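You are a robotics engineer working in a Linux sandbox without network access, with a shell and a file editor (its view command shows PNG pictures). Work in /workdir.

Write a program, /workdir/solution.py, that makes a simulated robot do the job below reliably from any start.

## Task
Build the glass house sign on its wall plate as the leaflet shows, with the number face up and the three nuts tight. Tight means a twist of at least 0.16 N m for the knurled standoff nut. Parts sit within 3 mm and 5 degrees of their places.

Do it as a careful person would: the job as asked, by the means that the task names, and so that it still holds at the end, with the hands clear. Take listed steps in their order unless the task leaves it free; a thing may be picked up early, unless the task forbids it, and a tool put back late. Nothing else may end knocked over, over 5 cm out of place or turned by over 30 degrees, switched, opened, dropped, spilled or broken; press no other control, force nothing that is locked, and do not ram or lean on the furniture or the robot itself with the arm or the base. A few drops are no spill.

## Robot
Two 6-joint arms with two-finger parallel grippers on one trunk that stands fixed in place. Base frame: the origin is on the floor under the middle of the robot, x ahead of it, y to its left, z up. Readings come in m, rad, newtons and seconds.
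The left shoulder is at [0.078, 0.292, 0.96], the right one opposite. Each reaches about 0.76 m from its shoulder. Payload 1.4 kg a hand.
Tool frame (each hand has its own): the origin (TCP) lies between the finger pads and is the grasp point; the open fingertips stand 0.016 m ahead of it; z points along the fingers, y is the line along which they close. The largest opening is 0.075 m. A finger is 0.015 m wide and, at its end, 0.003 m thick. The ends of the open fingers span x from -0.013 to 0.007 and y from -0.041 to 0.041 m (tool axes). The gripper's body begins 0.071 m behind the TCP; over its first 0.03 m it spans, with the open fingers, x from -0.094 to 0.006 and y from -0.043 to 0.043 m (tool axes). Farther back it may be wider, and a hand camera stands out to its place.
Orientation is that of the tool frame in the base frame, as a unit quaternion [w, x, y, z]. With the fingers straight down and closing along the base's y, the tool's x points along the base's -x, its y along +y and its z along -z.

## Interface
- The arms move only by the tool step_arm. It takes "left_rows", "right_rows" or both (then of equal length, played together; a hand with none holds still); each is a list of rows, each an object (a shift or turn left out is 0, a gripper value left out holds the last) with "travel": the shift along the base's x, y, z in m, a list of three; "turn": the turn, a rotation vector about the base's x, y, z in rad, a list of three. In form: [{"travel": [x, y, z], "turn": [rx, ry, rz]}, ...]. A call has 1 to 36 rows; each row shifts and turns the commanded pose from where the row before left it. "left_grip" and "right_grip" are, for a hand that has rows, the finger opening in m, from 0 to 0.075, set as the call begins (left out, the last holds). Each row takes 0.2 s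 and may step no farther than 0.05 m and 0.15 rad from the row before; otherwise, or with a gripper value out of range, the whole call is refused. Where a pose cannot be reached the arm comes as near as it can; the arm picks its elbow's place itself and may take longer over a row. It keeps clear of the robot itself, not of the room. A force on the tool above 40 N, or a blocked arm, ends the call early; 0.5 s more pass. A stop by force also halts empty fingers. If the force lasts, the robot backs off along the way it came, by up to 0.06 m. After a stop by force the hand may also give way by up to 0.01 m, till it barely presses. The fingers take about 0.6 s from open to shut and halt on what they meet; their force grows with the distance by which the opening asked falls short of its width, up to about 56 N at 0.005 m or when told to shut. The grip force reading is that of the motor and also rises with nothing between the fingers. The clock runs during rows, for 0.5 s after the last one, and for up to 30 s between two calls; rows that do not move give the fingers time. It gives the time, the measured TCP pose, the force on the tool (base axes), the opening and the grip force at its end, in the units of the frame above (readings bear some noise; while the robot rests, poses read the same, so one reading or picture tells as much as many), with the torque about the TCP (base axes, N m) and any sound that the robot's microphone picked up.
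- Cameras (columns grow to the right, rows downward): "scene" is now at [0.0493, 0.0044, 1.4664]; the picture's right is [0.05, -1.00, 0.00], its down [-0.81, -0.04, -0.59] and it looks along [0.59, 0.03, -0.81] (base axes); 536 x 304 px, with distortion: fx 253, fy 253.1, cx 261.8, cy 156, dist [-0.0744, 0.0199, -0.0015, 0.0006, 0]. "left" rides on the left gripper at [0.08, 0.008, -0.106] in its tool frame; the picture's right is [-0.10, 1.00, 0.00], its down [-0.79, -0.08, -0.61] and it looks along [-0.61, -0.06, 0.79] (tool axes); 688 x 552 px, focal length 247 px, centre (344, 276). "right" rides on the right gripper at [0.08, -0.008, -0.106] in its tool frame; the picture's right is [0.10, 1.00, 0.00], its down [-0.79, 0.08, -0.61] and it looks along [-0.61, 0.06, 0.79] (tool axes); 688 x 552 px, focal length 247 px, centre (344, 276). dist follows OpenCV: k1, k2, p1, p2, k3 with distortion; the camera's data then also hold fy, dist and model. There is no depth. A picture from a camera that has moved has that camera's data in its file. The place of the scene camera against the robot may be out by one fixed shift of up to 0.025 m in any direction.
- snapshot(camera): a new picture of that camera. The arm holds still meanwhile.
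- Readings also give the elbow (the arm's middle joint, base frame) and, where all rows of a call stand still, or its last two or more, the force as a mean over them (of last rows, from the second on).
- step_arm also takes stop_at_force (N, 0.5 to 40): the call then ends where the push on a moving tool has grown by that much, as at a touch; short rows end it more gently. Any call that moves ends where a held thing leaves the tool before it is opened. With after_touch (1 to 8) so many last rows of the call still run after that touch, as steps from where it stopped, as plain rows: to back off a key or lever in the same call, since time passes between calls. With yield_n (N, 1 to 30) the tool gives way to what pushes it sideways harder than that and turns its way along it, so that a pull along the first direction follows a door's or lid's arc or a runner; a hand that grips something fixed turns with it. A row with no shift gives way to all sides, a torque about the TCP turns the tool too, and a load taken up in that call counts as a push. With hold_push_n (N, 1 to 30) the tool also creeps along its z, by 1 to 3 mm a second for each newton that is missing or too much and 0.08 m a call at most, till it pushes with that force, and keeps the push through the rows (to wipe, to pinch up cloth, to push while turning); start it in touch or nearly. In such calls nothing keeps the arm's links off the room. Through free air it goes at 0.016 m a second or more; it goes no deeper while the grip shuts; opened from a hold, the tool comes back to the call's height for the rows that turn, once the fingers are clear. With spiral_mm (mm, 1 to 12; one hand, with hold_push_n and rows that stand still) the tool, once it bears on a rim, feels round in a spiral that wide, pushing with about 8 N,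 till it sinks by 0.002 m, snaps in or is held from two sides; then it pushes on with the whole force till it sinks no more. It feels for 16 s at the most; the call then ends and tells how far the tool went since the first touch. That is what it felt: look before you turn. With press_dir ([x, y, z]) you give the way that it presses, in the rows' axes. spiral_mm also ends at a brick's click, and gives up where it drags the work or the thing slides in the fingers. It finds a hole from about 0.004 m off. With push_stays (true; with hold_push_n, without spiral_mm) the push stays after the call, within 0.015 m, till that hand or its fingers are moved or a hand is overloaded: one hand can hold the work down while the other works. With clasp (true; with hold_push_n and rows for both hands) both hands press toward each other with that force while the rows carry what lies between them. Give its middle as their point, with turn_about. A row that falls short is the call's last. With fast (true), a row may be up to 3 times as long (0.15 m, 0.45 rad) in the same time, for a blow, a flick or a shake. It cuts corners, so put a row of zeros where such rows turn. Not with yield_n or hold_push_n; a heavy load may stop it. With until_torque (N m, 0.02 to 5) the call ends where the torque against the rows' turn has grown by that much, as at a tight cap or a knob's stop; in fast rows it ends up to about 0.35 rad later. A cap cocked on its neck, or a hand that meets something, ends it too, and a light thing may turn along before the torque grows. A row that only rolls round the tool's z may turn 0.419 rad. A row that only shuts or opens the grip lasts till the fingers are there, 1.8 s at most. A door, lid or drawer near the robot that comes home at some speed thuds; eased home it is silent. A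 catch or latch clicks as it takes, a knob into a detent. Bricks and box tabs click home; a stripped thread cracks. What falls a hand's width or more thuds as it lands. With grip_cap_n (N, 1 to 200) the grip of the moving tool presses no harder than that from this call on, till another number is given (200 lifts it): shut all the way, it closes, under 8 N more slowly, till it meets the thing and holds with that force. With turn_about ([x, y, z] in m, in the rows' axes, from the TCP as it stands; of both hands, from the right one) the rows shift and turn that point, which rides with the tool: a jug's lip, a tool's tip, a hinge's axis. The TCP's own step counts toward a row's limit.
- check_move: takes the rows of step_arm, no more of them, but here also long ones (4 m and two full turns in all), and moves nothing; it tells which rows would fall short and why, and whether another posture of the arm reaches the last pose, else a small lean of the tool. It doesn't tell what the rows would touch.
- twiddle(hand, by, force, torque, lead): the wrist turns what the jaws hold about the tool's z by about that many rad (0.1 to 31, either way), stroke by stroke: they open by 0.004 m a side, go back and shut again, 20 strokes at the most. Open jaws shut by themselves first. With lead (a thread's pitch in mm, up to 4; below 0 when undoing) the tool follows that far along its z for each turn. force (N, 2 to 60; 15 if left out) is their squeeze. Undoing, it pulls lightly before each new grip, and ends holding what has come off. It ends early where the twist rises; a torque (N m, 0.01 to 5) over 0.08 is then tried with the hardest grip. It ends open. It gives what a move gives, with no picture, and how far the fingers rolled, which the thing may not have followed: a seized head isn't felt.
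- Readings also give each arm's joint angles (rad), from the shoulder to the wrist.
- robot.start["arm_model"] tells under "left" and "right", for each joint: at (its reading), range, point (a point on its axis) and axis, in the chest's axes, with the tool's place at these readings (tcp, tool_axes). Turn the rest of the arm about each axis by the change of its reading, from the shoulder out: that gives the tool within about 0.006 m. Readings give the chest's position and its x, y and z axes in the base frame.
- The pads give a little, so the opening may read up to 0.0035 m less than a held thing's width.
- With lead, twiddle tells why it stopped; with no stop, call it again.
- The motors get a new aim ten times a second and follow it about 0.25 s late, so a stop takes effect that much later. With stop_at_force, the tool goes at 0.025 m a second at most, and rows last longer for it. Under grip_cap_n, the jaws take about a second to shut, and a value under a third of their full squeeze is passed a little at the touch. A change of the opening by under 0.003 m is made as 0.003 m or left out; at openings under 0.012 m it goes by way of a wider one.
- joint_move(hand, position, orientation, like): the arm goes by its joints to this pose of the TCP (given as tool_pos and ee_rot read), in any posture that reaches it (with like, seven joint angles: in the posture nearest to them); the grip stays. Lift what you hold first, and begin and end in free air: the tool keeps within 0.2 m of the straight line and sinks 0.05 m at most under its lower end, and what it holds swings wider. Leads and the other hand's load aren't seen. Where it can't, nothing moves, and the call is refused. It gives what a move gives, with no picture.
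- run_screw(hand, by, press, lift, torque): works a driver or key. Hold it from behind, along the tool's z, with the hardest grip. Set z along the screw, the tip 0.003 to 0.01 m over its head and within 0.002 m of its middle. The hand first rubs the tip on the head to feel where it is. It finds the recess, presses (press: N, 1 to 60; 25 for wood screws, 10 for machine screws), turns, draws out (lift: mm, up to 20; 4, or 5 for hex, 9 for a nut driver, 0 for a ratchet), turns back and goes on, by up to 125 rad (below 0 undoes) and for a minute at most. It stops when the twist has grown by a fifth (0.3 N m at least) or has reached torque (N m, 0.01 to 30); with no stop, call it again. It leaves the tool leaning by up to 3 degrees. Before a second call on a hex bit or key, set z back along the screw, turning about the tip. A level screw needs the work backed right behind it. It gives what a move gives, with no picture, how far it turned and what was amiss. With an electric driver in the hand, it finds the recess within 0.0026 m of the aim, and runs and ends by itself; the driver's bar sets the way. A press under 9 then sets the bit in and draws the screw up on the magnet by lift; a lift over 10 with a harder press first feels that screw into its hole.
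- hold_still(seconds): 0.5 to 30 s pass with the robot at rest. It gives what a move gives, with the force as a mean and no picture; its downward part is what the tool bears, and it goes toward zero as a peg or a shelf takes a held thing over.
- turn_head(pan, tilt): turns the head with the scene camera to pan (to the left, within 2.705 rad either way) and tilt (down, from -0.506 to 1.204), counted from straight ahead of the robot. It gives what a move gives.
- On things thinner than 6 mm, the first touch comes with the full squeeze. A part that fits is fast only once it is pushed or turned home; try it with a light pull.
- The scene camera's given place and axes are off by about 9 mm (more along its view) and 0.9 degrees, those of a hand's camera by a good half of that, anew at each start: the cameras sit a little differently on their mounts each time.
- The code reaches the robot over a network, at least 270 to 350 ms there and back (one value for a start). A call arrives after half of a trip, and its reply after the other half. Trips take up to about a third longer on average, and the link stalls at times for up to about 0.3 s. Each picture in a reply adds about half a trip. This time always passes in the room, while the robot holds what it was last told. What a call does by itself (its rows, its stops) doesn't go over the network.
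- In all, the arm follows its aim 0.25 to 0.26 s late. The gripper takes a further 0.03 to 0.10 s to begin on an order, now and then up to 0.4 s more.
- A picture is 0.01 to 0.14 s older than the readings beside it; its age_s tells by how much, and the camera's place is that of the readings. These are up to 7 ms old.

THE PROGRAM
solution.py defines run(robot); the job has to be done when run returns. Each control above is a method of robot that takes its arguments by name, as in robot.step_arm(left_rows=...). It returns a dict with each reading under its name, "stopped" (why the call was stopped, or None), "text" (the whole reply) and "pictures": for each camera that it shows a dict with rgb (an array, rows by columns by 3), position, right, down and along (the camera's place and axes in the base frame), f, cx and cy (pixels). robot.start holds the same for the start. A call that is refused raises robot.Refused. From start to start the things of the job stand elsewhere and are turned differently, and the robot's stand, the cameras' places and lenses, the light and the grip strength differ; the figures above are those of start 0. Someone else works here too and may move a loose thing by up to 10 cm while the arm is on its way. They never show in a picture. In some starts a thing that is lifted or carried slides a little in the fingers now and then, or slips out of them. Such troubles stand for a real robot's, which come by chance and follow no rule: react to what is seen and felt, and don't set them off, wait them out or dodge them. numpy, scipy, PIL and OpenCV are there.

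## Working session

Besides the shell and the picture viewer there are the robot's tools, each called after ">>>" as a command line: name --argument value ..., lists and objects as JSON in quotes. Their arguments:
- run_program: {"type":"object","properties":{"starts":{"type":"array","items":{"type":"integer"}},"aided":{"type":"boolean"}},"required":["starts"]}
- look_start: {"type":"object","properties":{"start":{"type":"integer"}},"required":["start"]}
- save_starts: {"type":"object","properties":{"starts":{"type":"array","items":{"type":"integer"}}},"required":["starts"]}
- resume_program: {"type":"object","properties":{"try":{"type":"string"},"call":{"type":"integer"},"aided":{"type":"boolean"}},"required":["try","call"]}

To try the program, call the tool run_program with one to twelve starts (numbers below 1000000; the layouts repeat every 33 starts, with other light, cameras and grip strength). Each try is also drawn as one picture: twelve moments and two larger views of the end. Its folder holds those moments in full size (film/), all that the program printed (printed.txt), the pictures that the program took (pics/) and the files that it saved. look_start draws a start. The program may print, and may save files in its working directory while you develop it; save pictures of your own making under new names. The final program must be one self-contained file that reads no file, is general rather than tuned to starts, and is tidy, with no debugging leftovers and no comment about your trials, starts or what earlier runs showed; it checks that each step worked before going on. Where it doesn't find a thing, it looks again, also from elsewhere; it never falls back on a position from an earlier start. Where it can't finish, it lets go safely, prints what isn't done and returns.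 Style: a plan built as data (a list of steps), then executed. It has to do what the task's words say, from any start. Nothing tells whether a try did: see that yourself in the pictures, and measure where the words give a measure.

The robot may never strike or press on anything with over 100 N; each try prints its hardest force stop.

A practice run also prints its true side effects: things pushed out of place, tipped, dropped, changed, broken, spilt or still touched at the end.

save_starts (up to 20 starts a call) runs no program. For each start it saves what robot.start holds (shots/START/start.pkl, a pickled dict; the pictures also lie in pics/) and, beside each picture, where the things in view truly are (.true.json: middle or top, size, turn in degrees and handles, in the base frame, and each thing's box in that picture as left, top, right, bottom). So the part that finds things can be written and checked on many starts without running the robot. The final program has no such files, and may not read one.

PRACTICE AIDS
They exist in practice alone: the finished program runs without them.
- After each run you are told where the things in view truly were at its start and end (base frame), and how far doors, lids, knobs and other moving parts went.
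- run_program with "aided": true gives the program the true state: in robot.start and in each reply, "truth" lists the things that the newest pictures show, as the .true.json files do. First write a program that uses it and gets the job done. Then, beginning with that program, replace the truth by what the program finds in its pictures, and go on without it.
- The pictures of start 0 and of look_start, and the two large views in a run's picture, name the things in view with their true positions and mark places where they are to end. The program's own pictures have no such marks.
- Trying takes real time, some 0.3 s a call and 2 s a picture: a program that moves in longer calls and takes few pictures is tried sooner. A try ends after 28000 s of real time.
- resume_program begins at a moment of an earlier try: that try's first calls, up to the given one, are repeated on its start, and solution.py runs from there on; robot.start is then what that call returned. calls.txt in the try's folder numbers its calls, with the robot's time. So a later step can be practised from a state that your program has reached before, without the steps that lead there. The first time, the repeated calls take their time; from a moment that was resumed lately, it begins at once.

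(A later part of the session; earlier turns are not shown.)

```bash
cd /workdir; wc -l *.py; cat vis.py
```

```text
  183 arm.py
  221 cell.py
   89 devlog.py
   33 feas.py
  356 job.py
  113 kit.py
   58 m0.py
   11 q1.py
   14 q3.py
   10 q4.py
   21 q5.py
   11 q6.py
   31 replay.py
   21 show.py
   43 solution.py
  445 vis.py
   71 x1.py
 1731 total
from functools import cached_property, lru_cache
from itertools import product

import cv2
import numpy as np
from scipy.ndimage import gaussian_filter1d
from scipy.spatial import ConvexHull
from scipy.spatial.transform import Rotation

X, Y, Z = np.eye(3)


def rot(w):
    """Rotation matrix of a rotation vector."""
    return cv2.Rodrigues(np.asarray(w, float))[0]


def rotvec(R):
    """Rotation vector of a rotation matrix."""
    s = np.array([R[2, 1] - R[1, 2], R[0, 2] - R[2, 0], R[1, 0] - R[0, 1]]) / 2
    c, n = (np.trace(R) - 1) / 2, np.linalg.norm(s)
    if c < -0.9:
        return cv2.Rodrigues(R)[0].ravel()
    return s * (np.arctan2(n, c) / n if n > 1e-12 else 1.0)


def unit(v):
    return v / np.maximum(np.linalg.norm(v, axis=-1, keepdims=True), 1e-12)


class Pose:
    """A rigid placement: rotation R and position p."""

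    def __init__(self, p=(0, 0, 0), R=None):
        self.p, self.R = np.array(p, float), np.eye(3) if R is None else R

    def __matmul__(self, other):
        return Pose(self.p + self.R @ other.p, self.R @ other.R)

    def __call__(self, points):
        return np.asarray(points, float) @ self.R.T + self.p

    def inv(self):
        return Pose(-self.R.T @ self.p, self.R.T)

    def moved(self, d):
        """Shifted by d[:3] and turned about its own origin by d[3:], in the parent's axes."""
        return Pose(self.p + d[:3], rot(d[3:]) @ self.R if len(d) > 3 else self.R)

    def minus(self, other):
        return np.r_[self.p - other.p, rotvec(self.R @ other.R.T)]


class Picture:
    """A camera picture with its lens model."""

    def __init__(self, data):
        self.img = data["rgb"].astype(np.float32) / 255
        self.f = np.array([data["f"], data.get("fy", data["f"])])
        self.c = np.array([data["cx"], data["cy"]]) - 0.5
        self.dist = data.get("dist")
        u, _, vt = np.linalg.svd(np.c_[data["right"], data["down"], data["along"]])
        self.given = Pose(data["position"], u @ vt)

    def project(self, pc):
        xy = pc[..., :2] / np.maximum(pc[..., 2:], 1e-3)
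        if self.dist is not None:
            k1, k2, p1, p2, k3 = self.dist
            x, y = xy[..., 0], xy[..., 1]
            r2 = np.minimum(x * x + y * y, 3.0)
            g = 1 + r2 * (k1 + r2 * (k2 + r2 * k3))
            xy = np.stack([x * g + 2 * p1 * x * y + p2 * (r2 + 2 * x * x),
                           y * g + p1 * (r2 + 2 * y * y) + 2 * p2 * x * y], -1)
        return xy * self.f + self.c

    def inside(self, uv, margin=3):
        h, w = self.img.shape[:2]
        return ((uv > margin) & (uv < np.array([w, h]) - 1 - margin)).all(-1)

    def sample(self, uv, img=None):
        uv = uv.astype(np.float32)
        return cv2.remap(self.img if img is None else img, uv[..., 0], uv[..., 1],
                         cv2.INTER_LINEAR, borderMode=cv2.BORDER_REPLICATE)

    @cached_property
    def gradients(self):
        """The slopes of the colours along rows and columns, relative to the brightness there."""
        level = 0.15 + cv2.GaussianBlur(self.img.mean(2), (0, 0), 2)
        soft = cv2.GaussianBlur(self.img, (0, 0), 1.2)
        return [cv2.Sobel(soft, cv2.CV_32F, *d, scale=1 / 8) / level[..., None] for d in ((1, 0), (0, 1))]


# How the colour changes from outside an edge to its inside; ANY takes every change.
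ANY, LIGHT, DARK, WOOD, MAT, GREEN, MINT = range(7)
CONTRAST = np.array([[0, 0, 0], [.33, .34, .33], [-.33, -.34, -.33], [1.0, .1, -.7],
                     [-.9, -.3, .6], [-1.2, .5, .1], [-.4, 1.0, -.1]])


class Edges:
    """Points on edges, with the step to the next point, the outward way and the kind of contrast."""

    def __init__(self, points, step, out, kind):
        self.points = points
        self.step, self.out = np.broadcast_to(step, points.shape), np.broadcast_to(out, points.shape)
        self.kind = np.broadcast_to(kind, len(points))

    def __getitem__(self, keep):
        return Edges(self.points[keep], self.step[keep], self.out[keep], self.kind[keep])

    @staticmethod
    def join(items):
        return Edges(*(np.concatenate([getattr(e, k) for e in items]) for k in ("points", "step", "out", "kind")))


def line(a, b, out, kind, trim=0.001):
    a, b = np.array(a, float), np.array(b, float)
    way, length = unit(b - a), np.linalg.norm(b - a)
    n = max(1, int((length - 2 * trim) / 0.001))
    along = trim + (np.arange(n) + 0.5) * (length - 2 * trim) / n
    return Edges(a + along[:, None] * way, way * (length - 2 * trim) / n, np.array(out, float), kind)


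def circle(radius, centre=(0, 0, 0), kind=ANY, arc=(0, 2 * np.pi)):
    n = max(6, int((arc[1] - arc[0]) * max(radius, 0.005) / 0.001))
    a = arc[0] + (np.arange(n) + 0.5) * (arc[1] - arc[0]) / n
    out = np.c_[np.cos(a), np.sin(a), 0 * a]
    return Edges(radius * out + centre, np.cross(Z, out) * radius * (arc[1] - arc[0]) / n, out, kind)


class Prism:
    """An upright convex solid between two heights. Its rims give edges where they form its outline."""

    def __init__(self, rim, z0, z1, kind, top=True, bottom=True):
        self.rim, self.z0, self.z1, self.kind = rim, z0, z1, kind
        self.caps = [(z, way) for z, way, used in ((z1, 1, top), (z0, -1, bottom)) if used]
        some = rim[::max(1, len(rim.points) // 18)]
        walls = np.c_[some.out, -(some.out * some.points).sum(1)]
        self.planes = np.r_[walls, [[0, 0, 1, -z1], [0, 0, -1, z0]]]
        self.cloud = np.concatenate([rim.points[::5] + z * Z for z in np.linspace(z0, z1, int((z1 - z0) / 0.008) + 2)])

    def edges(self, eye):
        faces = ((eye - self.rim.points) * self.rim.out).sum(1) > 0
        found = self.sides(eye)
        for z, way in self.caps:
            e = self.rim[faces != ((eye[2] - z) * way > 0)]
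            found.append(Edges(e.points + z * Z, e.step, e.out + way * Z, self.kind))
        return found

    def sides(self, eye):
        return []


class Cylinder(Prism):
    def __init__(self, radius, z0, z1, kind, at=(0, 0), **more):
        self.radius, self.at = radius, np.array([at[0], at[1], 0.0])
        super().__init__(circle(radius, self.at), z0, z1, kind, **more)

    def sides(self, eye):
        d = (eye - self.at)[:2]
        if np.hypot(*d) <= self.radius or self.z1 - self.z0 < 0.0035:
            return []
        angles = np.arctan2(d[1], d[0]) + np.array([-1, 1]) * np.arccos(self.radius / np.hypot(*d))
        outs = np.c_[np.cos(angles), np.sin(angles), [0, 0]]
        return [line(self.at + self.radius * o + self.z0 * Z, self.at + self.radius * o + self.z1 * Z,
                     o, self.kind, 0.0007) for o in outs]


class Block(Prism):
    """A prism over a polygon whose corners run anticlockwise; they may be rounded."""

    def __init__(self, corners, z0, z1, kind, rounding=0.0, **more):
        self.corners = np.c_[corners, np.zeros(len(corners))]
        ends = np.roll(self.corners, -1, 0)
        self.outs = np.cross(unit(ends - self.corners), Z)
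        self.rounding, rim = rounding, []
        for a, b, before, out in zip(self.corners, ends, np.roll(self.outs, 1, 0), self.outs):
            if rounding:
                start = np.arctan2(before[1], before[0])
                rim.append(circle(rounding, a, arc=(start, start + np.arccos(before @ out))))
            rim.append(line(a + rounding * out, b + rounding * out, out, kind, 0 if rounding else 0.002))
        super().__init__(Edges.join(rim), z0, z1, kind, **more)

    def sides(self, eye):
        if self.rounding or self.z1 - self.z0 < 0.01:
            return []
        faces = ((eye - self.corners) * self.outs).sum(1) > 0
        return [line(self.corners[i] + self.z0 * Z, self.corners[i] + self.z1 * Z,
                     self.outs[i] + self.outs[i - 1], self.kind, 0.003)
                for i in range(len(faces)) if faces[i] != faces[i - 1]]


class Marks:
    """Fixed edges, seen only from the side that they face, if one is given."""
    planes = None

    def __init__(self, edges, facing=None):
        self.fixed, self.facing = edges, facing

    def edges(self, eye):
        if self.facing is None:
            return [self.fixed]
        return [self.fixed[unit(eye - self.fixed.points) @ self.facing > 0.2]]


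class Lump:
    """A convex solid that is in the way but gives no edges."""

    def __init__(self, points):
        self.cloud, self.planes = points, np.unique(ConvexHull(points).equations.round(7), axis=0)

    def edges(self, eye):
        return []


class Body:
    """A frame that rides on its parent and carries shapes."""

    def __init__(self, name, pose, parent=None, shapes=(), doubt=None):
        self.name, self.pose, self.parent, self.shapes, self.doubt = name, pose, parent, list(shapes), doubt

    def hand_over(self, parent, doubt):
        """Lets the body ride on another parent from now on."""
        self.pose, self.parent, self.doubt = parent.world().inv() @ self.world(), parent, doubt

    def solids(self):
        return [shape for shape in self.shapes if shape.planes is not None]

    def world(self):
        return self.parent.world() @ self.pose if self.parent else self.pose

    def chain(self):
        return [self] + (self.parent.chain() if self.parent else [])


def hidden(eye, points, planes, slack=0.0008):
    """Which points a convex solid hides from the eye."""
    start = planes[:, :3] @ eye + planes[:, 3] + slack
    rate = (points - eye) @ planes[:, :3].T
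    t = -start / np.where(np.abs(rate) < 1e-12, 1e-12, rate)
    enter = np.where(rate < 0, t, 0).max(1)
    leave = np.where(rate >= 0, t, 1).min(1)
    return enter < leave


class View:
    """A picture, the body that is its camera, and the bodies to be seen in it."""

    def __init__(self, picture, camera, bodies):
        self.picture, self.camera, self.bodies = picture, camera, list(bodies)

    def pixels(self, points):
        return self.picture.project(self.camera.world().inv()(points))

    def clear(self, points, skip=()):
        """Which of these world points no solid hides."""
        seen, eye = np.ones(len(points), bool), self.camera.world().p
        for body in self.bodies:
            back = body.world().inv()
            for shape in body.solids():
                if body not in skip and seen.any():
                    seen[seen] = ~hidden(back(eye), back(points[seen]), shape.planes)
        return seen

    def sample(self, spacing=2.5, only=None):
        """Picks the model's visible edge points, evenly spaced in the picture, and closer on small things."""
        cam = self.camera.world()
        picked, owner = [circle(0.01)[:0]], [np.zeros(0, int)]
        for i, body in enumerate(self.bodies):
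            to_cam = cam.inv() @ body.world()
            eye = to_cam.inv().p
            found = [e for shape in body.shapes for e in shape.edges(eye)] if only is None or body in only else []
            if not found:
                continue
            e = Edges.join(found)
            pc = to_cam(e.points)
            uv = self.picture.project(pc)
            ok = (pc[:, 2] > 0.02) & self.picture.inside(uv, 6)
            length = np.linalg.norm(self.picture.project(to_cam(e.points + e.step)) - uv, axis=1) * ok
            pace = np.clip(length.sum() / 80, 0.4 * spacing, spacing)
            ok &= np.diff(np.floor(np.cumsum(np.minimum(length, pace)) / pace), prepend=0) > 0
            picked.append(e[ok])
            owner.append(np.full(ok.sum(), i))
        self.edges, self.owner = Edges.join(picked), np.concatenate(owner)
        seen = self.clear(self.placed(self.edges.points))
        self.edges, self.owner = self.edges[seen], self.owner[seen]
        self.uv = self.pixels(self.placed(self.edges.points))
        way = unit(self.pixels(self.placed(self.edges.points + 0.1 * self.edges.step)) - self.uv)
        out = self.pixels(self.placed(self.edges.points + 1e-4 * self.edges.out)) - self.uv
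        self.normal = np.c_[way[:, 1], -way[:, 0]]
        self.normal *= np.where((self.normal * out).sum(1) < 0, -1, 1)[:, None]

    def placed(self, points):
        result = np.empty_like(points)
        for i in np.unique(self.owner):
            result[self.owner == i] = self.bodies[i].world()(points[self.owner == i])
        return result

    def search(self, reach):
        """Finds, for each model point, the picture's edge within reach along its normal."""
        self.sample()
        if not len(self.uv):
            self.found, self.weight = self.uv, np.zeros(0)
            return
        offsets = np.arange(-np.ceil(reach) - 3, np.ceil(reach) + 3.1, 0.5)
        along = self.uv[:, None] + offsets[None, :, None] * self.normal[:, None]
        side = np.c_[-self.normal[:, 1], self.normal[:, 0]][:, None]
        profile = sum(self.picture.sample(along + t * side) for t in (-1, 0, 1)) / 3

        def strength(values):
            slope = -2 * gaussian_filter1d(values, 1.6, axis=1, order=1, mode="nearest")
            signed = np.einsum("nsc,nc->ns", slope, CONTRAST[self.edges.kind])
            return np.where((self.edges.kind == ANY)[:, None], np.linalg.norm(slope, axis=2) / 1.73, signed)

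        g = strength(profile) / (0.15 + profile.mean((1, 2)))[:, None]
        peak = (g >= np.roll(g, 1, 1)) & (g > np.roll(g, -1, 1)) & (np.abs(offsets) <= reach)
        score = np.where(peak, np.sqrt(np.clip(g, 0, 0.2)) * np.exp(-0.5 * (offsets / (0.8 * reach)) ** 2), 0)
        best, rows = np.clip(score.argmax(1), 3, len(offsets) - 4), np.arange(len(g))
        self.weight = np.where(score.max(1) > 0, np.clip((g[rows, best] - 0.02) / 0.05, 0, 1), 0)
        # Blur is even in linear light, so the edge's exact place is taken there.
        g = strength(profile ** 2.2)
        best = best - 1 + g[rows[:, None], best[:, None] + np.arange(-1, 2)].argmax(1)
        a, b, c = g[rows, best - 1], g[rows, best], g[rows, best + 1]
        offset = offsets[best] + 0.25 * np.clip((a - c) / np.minimum(a - 2 * b + c, -1e-9), -2, 2)
        self.found = self.uv + offset[:, None] * self.normal

    def misfit(self):
        return ((self.found - self.pixels(self.placed(self.edges.points))) * self.normal).sum(1)

    def slopes(self, free):
        """How far each edge point moves along its normal for small moves of the free bodies."""
        points = self.placed(self.edges.points)
        uv = self.pixels(points)
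        pull = np.stack([((self.pixels(points + 1e-6 * a) - uv) * self.normal).sum(1) / 1e-6 for a in (X, Y, Z)], 1)
        J = np.zeros((len(points), 6 * len(free)))
        for k, body in enumerate(free):
            sign = np.array([body in b.chain() for b in self.bodies], float)[self.owner] - (body in self.camera.chain())
            if not sign.any():
                continue
            axes = body.parent.world().R if body.parent else np.eye(3)
            J[:, 6 * k:6 * k + 3] = sign[:, None] * pull @ axes
            J[:, 6 * k + 3:6 * k + 6] = sign[:, None] * np.cross(points - body.world().p, pull) @ axes
        return J

    def hits(self, bodies=None):
        """For each edge point of these bodies, whether it lies on an edge of the picture."""
        mine = np.array([bodies is None or b in bodies for b in self.bodies])[self.owner]
        return ((self.weight > 0.2) & (np.abs(self.misfit()) < 1.2))[mine]


def spread(shift, turn):
    """A covariance from standard deviations in mm and degrees (one value, or one for each axis)."""
    return np.diag(np.r_[np.broadcast_to(shift, 3) * 1e-3, np.radians(np.broadcast_to(turn, 3))] ** 2)


def fit(views, priors, reaches=(5, 3, 2, 2), swell=0.0):
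    """Moves the bodies in priors ({body: (pose, covariance)}) till the model's edges lie on the pictures'.

    Returns the covariance of each."""
    free = list(priors)
    stiff = [np.linalg.inv(priors[b][1]) for b in free]
    for reach in reaches:
        for view in views:
            view.search(reach)
        for scale in (0.5 * reach, 0.35 * reach, 0.3 * reach):
            H, g = np.zeros((6 * len(free),) * 2), np.zeros(6 * len(free))
            for k, body in enumerate(free):
                H[6 * k:6 * k + 6, 6 * k:6 * k + 6] = stiff[k]
                g[6 * k:6 * k + 6] = stiff[k] @ priors[body][0].minus(body.pose)
            for view in views:
                if len(view.weight):
                    r, J = view.misfit(), view.slopes(free)
                    w = view.weight / (1 + (r / scale) ** 2) ** 2 / (0.45 * reach) ** 2
                    H, g = H + J.T @ (w[:, None] * J), g + J.T @ (w * r)
                    # Blur and shading swell or shrink each outline a little, so its size tells nothing of its distance.
                    for i in np.unique(view.owner) if swell else ():
                        own = w * (view.owner == i)
                        share = 1 / (own.sum() + 1 / swell ** 2)
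                        H, g = H - share * np.outer(own @ J, own @ J), g - share * (own @ J) * (own @ r)
            step = np.linalg.solve(H, g)
            for k, body in enumerate(free):
                body.pose = body.pose.moved(step[6 * k:6 * k + 6])
    cov = np.linalg.inv(H)
    return {b: cov[6 * k:6 * k + 6, 6 * k:6 * k + 6] for k, b in enumerate(free)}


def lattice(*axes):
    """All sums of one move from each axis. An axis is (direction, span, step); a direction has six numbers."""
    lines = [np.outer(np.arange(-round(span / step), round(span / step) + 1) * step, way) for way, span, step in axes]
    return np.array([np.sum(moves, 0) for moves in product(*lines)])


def slide(way):
    return np.r_[way, 0, 0, 0]


def turn(way):
    return np.r_[0, 0, 0, way]


def scan(views, body, moves, pivot=None, spacing=3.0, toll=0.0):
    """Gives the body the one of these moves (world axes, turns about the pivot) that best lays the model on the pictures.

    Any move at all pays the toll, and the longest a little more. Returns the score, of which 1 is the most."""
    pivot = body.world().p if pivot is None else pivot
    R = Rotation.from_rotvec(moves[:, 3:]).as_matrix()
    shift = pivot + moves[:, :3] - R @ pivot
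    score, count = np.zeros(len(moves)), 0
    for view in views:
        carried = body in view.camera.chain()
        view.sample(spacing, [b for b in view.bodies if (body in b.chain()) != carried])
        if not len(view.uv):
            continue
        points, kind = view.placed(view.edges.points), view.edges.kind
        for part in np.array_split(np.arange(len(moves)), len(moves) * len(points) // 200000 + 1):
            if carried:
                uv = view.pixels((points - shift[part, None]) @ R[part])
            else:
                uv = view.pixels(points @ R[part].transpose(0, 2, 1) + shift[part, None])
            slope = sum(view.picture.sample(uv, g) * n[:, None] for g, n in zip(view.picture.gradients, view.normal.T))
            strength = np.where(kind == ANY, np.linalg.norm(slope, axis=2) / 1.73, -(slope * CONTRAST[kind]).sum(2))
            score[part] += (np.tanh(strength / 0.06) * view.picture.inside(uv)).sum(1)
        count += len(points)
    score = score / max(count, 20)
    length = np.linalg.norm(moves / np.maximum(np.abs(moves).max(0), 1e-9), axis=1)
    best = (score - toll * ((length > 0) + 0.3 * length)).argmax()
    if count:
        moved = Pose(shift[best], R[best]) @ body.world()
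        body.pose = body.parent.world().inv() @ moved if body.parent else moved
    return score[best]


def aim_camera(view, body, reach):
    """Turns the body that carries the camera so that the model falls on the picture, from up to reach pixels off."""
    cam, pixel = view.camera.world(), 1 / view.picture.f[0]
    right, down, along = (turn(axis) for axis in cam.R.T)
    for span, step, roll in ((reach, 3, 0.1 * reach), (3, 1.5, 1.5)):
        score = scan([view], body, lattice((right, span * pixel, step * pixel), (down, span * pixel, step * pixel),
                                           (along, np.radians(roll), np.radians(step / 2))), cam.p, 7)
    return score


def agreement(views, bodies=None):
    """The share of the bodies' edge points that lie on an edge of the pictures; None where too little is in view."""
    good = np.concatenate([view.hits(bodies) for view in views])
    return good.mean() if len(good) >= 12 else None
```

```bash
cd /workdir; cat kit.py; cat arm.py
```

```text
from vis import *

# The kit, in the board's frame: its origin is on the mat under the wall plate's middle.
STUDS = [0.05 * np.array([np.cos(a), np.sin(a), 0]) for a in np.radians([0, 120, 240])]
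MAT_TOP = 0.76
STUD_TOP = 0.123
POST_TOP = 0.06
PLATE_PLACE = (0.0008, 0.0002, 0.0004)
POSTS = {"green": (0.02, 0.235), "clear": (0.02, -0.235)}
MAT_FRONT, MAT_BACK, MAT_SIDE = -0.179, 0.137, 0.347
ROW_X = -0.13
ROW_Y = {"long": (0.206, 0.258, 0.31), "short": (0.05, 0.102, 0.154),
         "bush": (-0.05, -0.102, -0.154), "nut": (-0.206, -0.258, -0.31)}
RADIUS = {"long": 0.0093, "short": 0.0093, "bush": 0.0103, "nut": 0.0113, "green": 0.0673, "clear": 0.0824}
HEIGHT = {"long": 0.028, "short": 0.016, "bush": 0.005, "nut": 0.0145, "green": 0.005, "clear": 0.005}
SEAT = {"long": 0.0552, "green": 0.0834, "short": 0.0886, "clear": 0.1047, "bush": 0.1098, "nut": 0.1148}
WEIGHT = {"long": 0.15, "short": 0.1, "bush": 0.0, "nut": 0.15, "green": 1.75, "clear": 2.6}
SHANK = 0.0038
# Runs of the outline of the number on the clear disc, in mm, with the paint on their left.
NUMBER = [[(-15.7, 27.3), (-16.1, 3.8)], [(-10.6, 5.2), (-10.4, 19.2)], [(7.7, 12.4), (-10.5, 27.7)],
          [(-5.7, 17.6), (7.6, 6.2), (16.1, 3.9), (23.1, 7.1), (26.0, 14.6)], [(24.5, -28.9), (24.9, -5.4)],
          [(19.4, -6.8), (19.1, -21.3)], [(17.6, -22.3), (-16.1, -7.7)], [(-16.2, -13.4), (22.5, -29.6)]]


def box(lo, hi):
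    return np.array([(x, y, z) for x in (lo[0], hi[0]) for y in (lo[1], hi[1]) for z in (lo[2], hi[2])])


def board_shapes():
    """The mat's rim, the nest, the posts and the bushes' holders; then the board, the table and the leaflet's room."""
    rim = [line([MAT_BACK, -MAT_SIDE, 0], [MAT_BACK, MAT_SIDE, 0], X, MAT),
           line([MAT_FRONT, -MAT_SIDE, -0.001], [MAT_FRONT, MAT_SIDE, -0.001], -X, MAT)]
    rim += [line([MAT_FRONT, s * MAT_SIDE, 0], [MAT_BACK, s * MAT_SIDE, 0], s * Y, MAT) for s in (-1, 1)]
    nest = [(0.058 * np.cos(a), 0.058 * np.sin(a)) for a in np.radians(np.arange(30, 360, 60))]
    return ([Marks(Edges.join(rim)), Block(nest, 0, 0.05, WOOD, top=False)]
            + [Cylinder(0.0338, 0, POST_TOP, WOOD, at=at, top=False) for at in POSTS.values()]
            + [Cylinder(0.0086, 0, 0.012, WOOD, at=(ROW_X, y), top=False) for y in ROW_Y["bush"]]
            + [Lump(box((-0.181, -0.35, -0.02), (0.14, 0.35, -0.001))), Lump(box((-0.4, -0.7, -0.06), (0.4, 0.7, -0.02))),
               Lump(box((0.15, -0.35, -0.02), (0.3, 0.35, 0.25)))])


def plate_shapes():
    shapes = [Block([s[:2] for s in STUDS], 0.05, SEAT["long"], ANY, rounding=0.0148)]
    for s in STUDS:
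        shapes += [Cylinder(0.003, SEAT["long"] + 0.001, STUD_TOP - 0.002, ANY, at=s, top=False, bottom=False),
                   Cylinder(0.0018, STUD_TOP - 0.001, STUD_TOP, ANY, at=s, bottom=False)]
    return shapes


def part_shapes(kind, contrast=LIGHT):
    """A part's shapes. Its origin is the middle of its underside (of a bush: of its flange's underside)."""
    r, h = RADIUS[kind], HEIGHT[kind]
    if kind == "nut":
        return [Cylinder(r, 0, h - 0.0015, contrast, top=False), Cylinder(r - 0.0013, h - 0.0015, h, contrast, bottom=False)]
    if kind == "bush":
        return [Cylinder(r, 0, h, contrast), Cylinder(0.0049, -SHANK, 0, contrast, top=False)]
    if kind == "green":
        return [Cylinder(r, 0, h, GREEN), Marks(Edges.join([circle(0.005, s + h * Z, MINT) for s in STUDS]), Z)]
    if kind == "clear":
        inner = circle(0.0715, h * Z)
        paint = [circle(0.0755, h * Z, LIGHT), Edges(inner.points, inner.step, -inner.out, LIGHT)]
        for run in NUMBER:
            p = np.c_[np.array(run) * 1e-3, np.full(len(run), h)]
            paint += [line(a, b, np.cross(unit(b - a), Z), LIGHT, 0.0003) for a, b in zip(p, p[1:])]
        return [Cylinder(r, 0, h, MINT), Marks(Edges.join(paint), Z)]
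    return [Cylinder(r, 0, h, contrast)]


def rest_place(kind, i=0):
    """Where the kit's layout has a part."""
    if kind in POSTS:
        return np.array([*POSTS[kind], POST_TOP])
    return np.array([ROW_X, ROW_Y[kind][i], 0.012 if kind == "bush" else 0.0])


# A finger in the tool's frame, in mm (x, y outward from its pad, z): runs of its outline with their outward ways,
# and the corners of its two convex pieces. APEX is the corner that is lowest when the hand leans.
FINGER = [([(-6.7, 0, 14.7), (-16, 0, 5), (-26, 0.5, -6.7), (-39.4, 1.3, -23.1)], (-1, 0, 1)),
          ([(5.9, 3.2, 14), (5.9, 6.3, -4), (6, 7.7, -11.7), (5.9, 16.3, -31.9), (6, 22.9, -47.9)], (0, 1, 0)),
          ([(5, 0, 16), (-7, 0, 16)], (0, -1, 0.3)),
          ([(6, 0.3, 16), (6, 2.7, 16)], (0, 0, 1))]
FINGER_PIECES = [[(6, 0, 16), (-8, 0, 16), (6, 3, 16), (-8, 3, 16), (6, 0, -12), (6, 8, -12), (-31, 0, -12), (-31, 8, -12)],
                 [(6, 0, -12), (6, 8, -12), (-31, 0, -12), (-31, 8, -12), (6, 0, -70), (6, 30, -60), (-60, 0, -45),
                  (-94, 0, -70), (-94, 25, -70)]]
APEX = np.array([0.006, 0, 0.016])


def on_finger(points, side, opening):
    return (np.array(points) * 1e-3 + opening / 2 * Y) * [1, side, 1]


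def finger_marks(opening):
    runs = []
    for side in (-1, 1):
        for points, out in FINGER:
            p = on_finger(points, side, opening)
            runs += [line(a, b, np.array(out) * [1, side, 1], DARK, 0.0002) for a, b in zip(p, p[1:])]
    return [Marks(Edges.join(runs))]


@lru_cache(64)
def gripper_shapes(opening, margin=0.0):
    """The fingers, grown by a margin, the gripper's body and the wrist."""
    grown = box([-margin] * 3, [margin] * 3) if margin else np.zeros((1, 3))
    fingers = [Lump((on_finger(piece, side, opening)[:, None] + grown).reshape(-1, 3))
               for side in (-1, 1) for piece in FINGER_PIECES]
    return fingers + [Lump(box((-0.096, -0.046, -0.101), (0.008, 0.046, -0.069))), Lump(box((-0.08, -0.036, -0.23), (-0.008, 0.036, -0.1)))]


def camera_shapes(mount):
    """The hand camera's housing and its stalk."""
    housing = mount(box([-0.012, -0.012, -0.02], [0.012, 0.012, 0.002]))
    return [Lump(housing), Lump(np.r_[box((0.0, -0.006, -0.098), (0.008, 0.006, -0.082)), mount.p + box([-0.006] * 3, [0.006] * 3)])]
from kit import *

JOINTS = [0, 1, 3, 4, 5, 6]
FRICTION = np.radians([0.16, 0.33, 0.27, 0.24, 0.22, 0.2])
PLAY = np.radians([0.13, 0, 0, 0, 0, 0])
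STIFFNESS = np.array([80, 80, 80, 10, 10, 10])
# The elbow's room counts for less, since a stretched arm is hard to steer.
ROOM = np.array([1, 1, 0.15, 1, 1, 1])
OPEN = 0.075


def facing(yaw, pitch, roll=0.0):
    """The tool's axes: fingers leaning by pitch from straight down, toward yaw (degrees)."""
    yaw, pitch, roll = np.radians([yaw, pitch, roll])
    return rot(yaw * Z) @ rot(-pitch * Y) @ np.diag([-1.0, 1, -1]) @ rot(roll * Z)


class Arm:
    """One arm: its kinematics, and what pictures have shown of the error in its readings.

    The joints are soft: each comes to rest off its aim by its sag, give or take its friction."""

    def __init__(self, start, side):
        self.side, self.sign = side, 1 if side == "left" else -1
        model, chest = start["arm_model"][side], np.array(start["chest position"])
        self.zero, self.limits = np.array(model["at"])[JOINTS], np.array(model["range"])[JOINTS] + [0.002, -0.002]
        self.pivots, self.axes = np.array(model["point"])[JOINTS] + chest, unit(np.array(model["axis"])[JOINTS])
        u, _, vt = np.linalg.svd(np.array(model["tool_axes"]).T)
        self.tip = Pose(model["tcp"] + chest, u @ vt)
        self.sightings, self.leftovers = [], None
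        self.offset, self.stand, self.slack = np.zeros(6), np.zeros(3), np.zeros(6)
        self.load = (0.0, np.zeros(3))
        self.tool = Body(side, Pose(), doubt=spread(25, 4))
        along = unit(np.array([-0.609, -0.06 * self.sign, 0.791]))
        down = unit(np.cross(along, [-0.098 * self.sign, 0.995, 0]))
        self.camera = Body("camera", Pose([0.0797, 0.008 * self.sign, -0.106], np.c_[np.cross(down, along), down, along]), self.tool)
        self.fittings = camera_shapes(self.camera.pose)
        self.q = np.array(start[side + "_joint angles"])[JOINTS]
        self.read(start)
        self.aim = self.q.copy()

    def nominal(self, q):
        """The tool's pose at these joint angles as the robot reckons it, and its Jacobian."""
        R, p, pivots, axes = np.eye(3), np.zeros(3), [], []
        for pivot, axis, angle in zip(self.pivots, self.axes, q - self.zero):
            pivots.append(R @ pivot + p)
            axes.append(R @ axis)
            R = R @ rot(axis * angle)
            p = pivots[-1] - R @ pivot
        pose = Pose(p, R) @ self.tip
        return pose, np.r_[np.cross(axes, pose.p - pivots).T, np.transpose(axes)]

    def chain(self, q):
        """The tool's true pose at these joint readings, and its Jacobian."""
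        pose, J = self.nominal(q + self.offset)
        error = slide(self.stand)
        if self.leftovers:
            places, errors, last = self.leftovers
            distance = ((places - q) ** 2).sum(1)
            w = 1 / (0.15 ** 2 + distance) ** 2
            error = error + w @ errors / (w.sum() + 10) + last * np.exp(-distance[-1] / 0.4 ** 2)
        return pose.moved(error), J

    def sighted(self):
        """Keeps what a picture has shown of the tool's true pose, and fits the joints' offsets and the arm's stand anew."""
        here = self.now()
        self.sightings = [s for s in self.sightings if np.linalg.norm(s[0] - here) > 0.1] + [(here, self.tool.pose)]
        noise = np.repeat([0.0012, 0.005], 3)
        prior = 1 / np.r_[np.full(6, np.radians(2.5)), 0.025, 0.025, 0.012]
        self.leftovers = None
        for _ in range(2):
            A, b = [np.diag(prior)], [-prior * np.r_[self.offset, self.stand]]
            for q, seen in self.sightings:
                pose, J = self.chain(q)
                A.append(np.c_[J, np.eye(6, 3)] / noise[:, None])
                b.append(seen.minus(pose) / noise)
            step = np.linalg.lstsq(np.concatenate(A), np.concatenate(b), rcond=None)[0]
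            self.offset, self.stand = self.offset + step[:6], self.stand + step[6:]
        errors = np.array([seen.minus(self.chain(q)[0]) for q, seen in self.sightings])
        self.leftovers = [np.array([q for q, _ in self.sightings]), errors, np.zeros(6)]
        self.leftovers[2] = self.tool.pose.minus(self.chain(here)[0])

    def now(self):
        """The joint readings, with the play between motor and link."""
        return self.q + self.slack

    def read(self, reply):
        """Takes in new readings; the tool's position has finer digits than the joint angles."""
        q = np.array(reply[self.side + "_joint angles"])[JOINTS]
        pose, J = self.nominal(q)
        q = q + J[:3].T @ np.linalg.solve(J[:3] @ J[:3].T + 0.003 * np.eye(3), reply[self.side + "_tool_pos"] - pose.p)
        way = np.linalg.norm(q - self.q)
        far = 0.3 if len(self.sightings) > 3 else 0.8
        self.tool.doubt = self.tool.doubt + J @ J.T * np.radians(0.02 + 0.08 * min(way / 0.01, 1) + far * min(way, 1)) ** 2
        self.slack = np.clip(self.slack - (q - self.q), -PLAY, PLAY)
        self.q, self.opening = q, reply[self.side + "_opening"]
        self.force, self.torque = np.array(reply[self.side + "_force"]), np.array(reply[self.side + "_wrist_torque"])
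        self.tool.pose, self.tool.shapes = self.chain(self.now())[0], gripper_shapes(round(self.opening, 3), 0.0012)

    def solve(self, pose, q=None):
        """Joint angles for a tool pose, and by how much (rad) they keep inside their limits."""
        q = self.now() if q is None else q
        scale = np.repeat([1, 0.2], 3)
        for _ in range(25):
            now, J = self.chain(q)
            miss = pose.minus(now) * scale
            if np.linalg.norm(miss) < 5e-5:
                aim = q - self.sag(q)
                return q, min((ROOM * (aim - self.limits[:, 0])).min(), (self.limits[:, 1] - aim).min())
            J = J * scale[:, None]
            step = np.linalg.solve(J.T @ J + 1e-5 * np.eye(6), J.T @ miss)
            q = q + step * min(1, 0.5 / np.abs(step).max())
        return q, -1.0

    def sag(self, q):
        """How far the joints settle off their aims, under the load (its weight, and its place in the tool's frame)."""
        weight, place = self.load
        if not weight:
            return np.zeros(6)
        pose, J = self.chain(q)
        return J.T @ np.r_[-weight * Z, np.cross(pose.R @ place, -weight * Z)] / STIFFNESS

    def aims(self, path, pace):
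        """Joint aims, one a row, that take the arm through these joint angles in spite of friction and play."""
        aims, last = [self.aim], self.now()
        for q in path:
            end = q - self.sag(q) + (FRICTION + PLAY) * np.clip((q - last) / np.radians(0.15), -1, 1)
            end = np.clip(end, *self.limits.T)
            step = self.nominal(end)[0].minus(self.nominal(aims[-1])[0])
            n = int(max(np.linalg.norm(step[:3]) / pace, np.linalg.norm(step[3:]) / 0.14, np.abs(end - aims[-1]).max() / 0.2)) + 1
            aims += list(np.linspace(aims[-1], end, n + 1)[1:])
            last = q
        return aims[1:]

    def nudged(self, move):
        """The aim that makes a small move. A joint that turns back has first to cross its friction and play."""
        J = self.chain(self.now())[1] * np.repeat([1, 0.2], 3)[:, None]
        step = np.linalg.solve(J.T @ J + 2e-4 * np.eye(6), J.T @ (move * np.repeat([1, 0.2], 3)))
        way = np.sign(step) * (np.abs(step) > np.radians(0.04))
        idle = np.clip((self.q - self.aim - self.sag(self.q)) * way + FRICTION, 0, 2 * FRICTION) + self.slack * way + PLAY
        return np.clip(self.aim + step + 0.5 * way * idle, *self.limits.T)

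    def rows(self, aims):
        """The rows for step_arm that lead through these aims."""
        rows, last = [], self.aim
        for aim in aims:
            for n in range(1, 30):
                poses = [self.nominal(q)[0] for q in np.linspace(last, aim, n + 1)]
                steps = [b.minus(a) for a, b in zip(poses, poses[1:])]
                if all(np.linalg.norm(s[:3]) < 0.0495 and np.linalg.norm(s[3:]) < 0.149 for s in steps):
                    break
            rows += [{"travel": s[:3].tolist(), "turn": s[3:].tolist()} for s in steps]
            last = aim
        return rows

    def learn(self, way, gain):
        """Corrects the aim, which the robot doesn't tell, from where the joints came to rest after a free move that ended this way."""
        lag = self.q - self.aim - self.sag(self.q)
        error = np.where(np.abs(way) > np.radians(0.08), lag + FRICTION * np.sign(way), lag - np.clip(lag, -FRICTION, FRICTION))
        self.aim = self.aim + gain * error

    def bearing(self, point):
        """The way from the shoulder to a point, in degrees."""
        return np.degrees(np.arctan2(*(point - self.pivots[0])[1::-1]))

    def room(self, poses, enough=0.0):
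        """How far (rad) the joints keep inside their limits at these poses; it gives up once that is not enough."""
        q, least = np.array([0, 0.5, 1.8, -0.2, 1.57, 0]), 1.0
        for pose in poses:
            q, room = self.solve(pose, q)
            least = min(least, room)
            if least <= enough:
                break
        return least

    def eased(self, pose, pivot):
        """The pose, leaned about a pivot by as little as brings it within reach."""
        across = rot(np.radians(self.bearing(pose([0, 0, -0.186]))) * Z) @ Y
        for lean in sorted(np.radians(np.arange(-10, 10.1, 0.5)), key=abs):
            leaned = Pose(pivot, rot(lean * across)) @ Pose(-pivot) @ pose
            if self.room([leaned]) > 0.012:
                return leaned
        return pose
```

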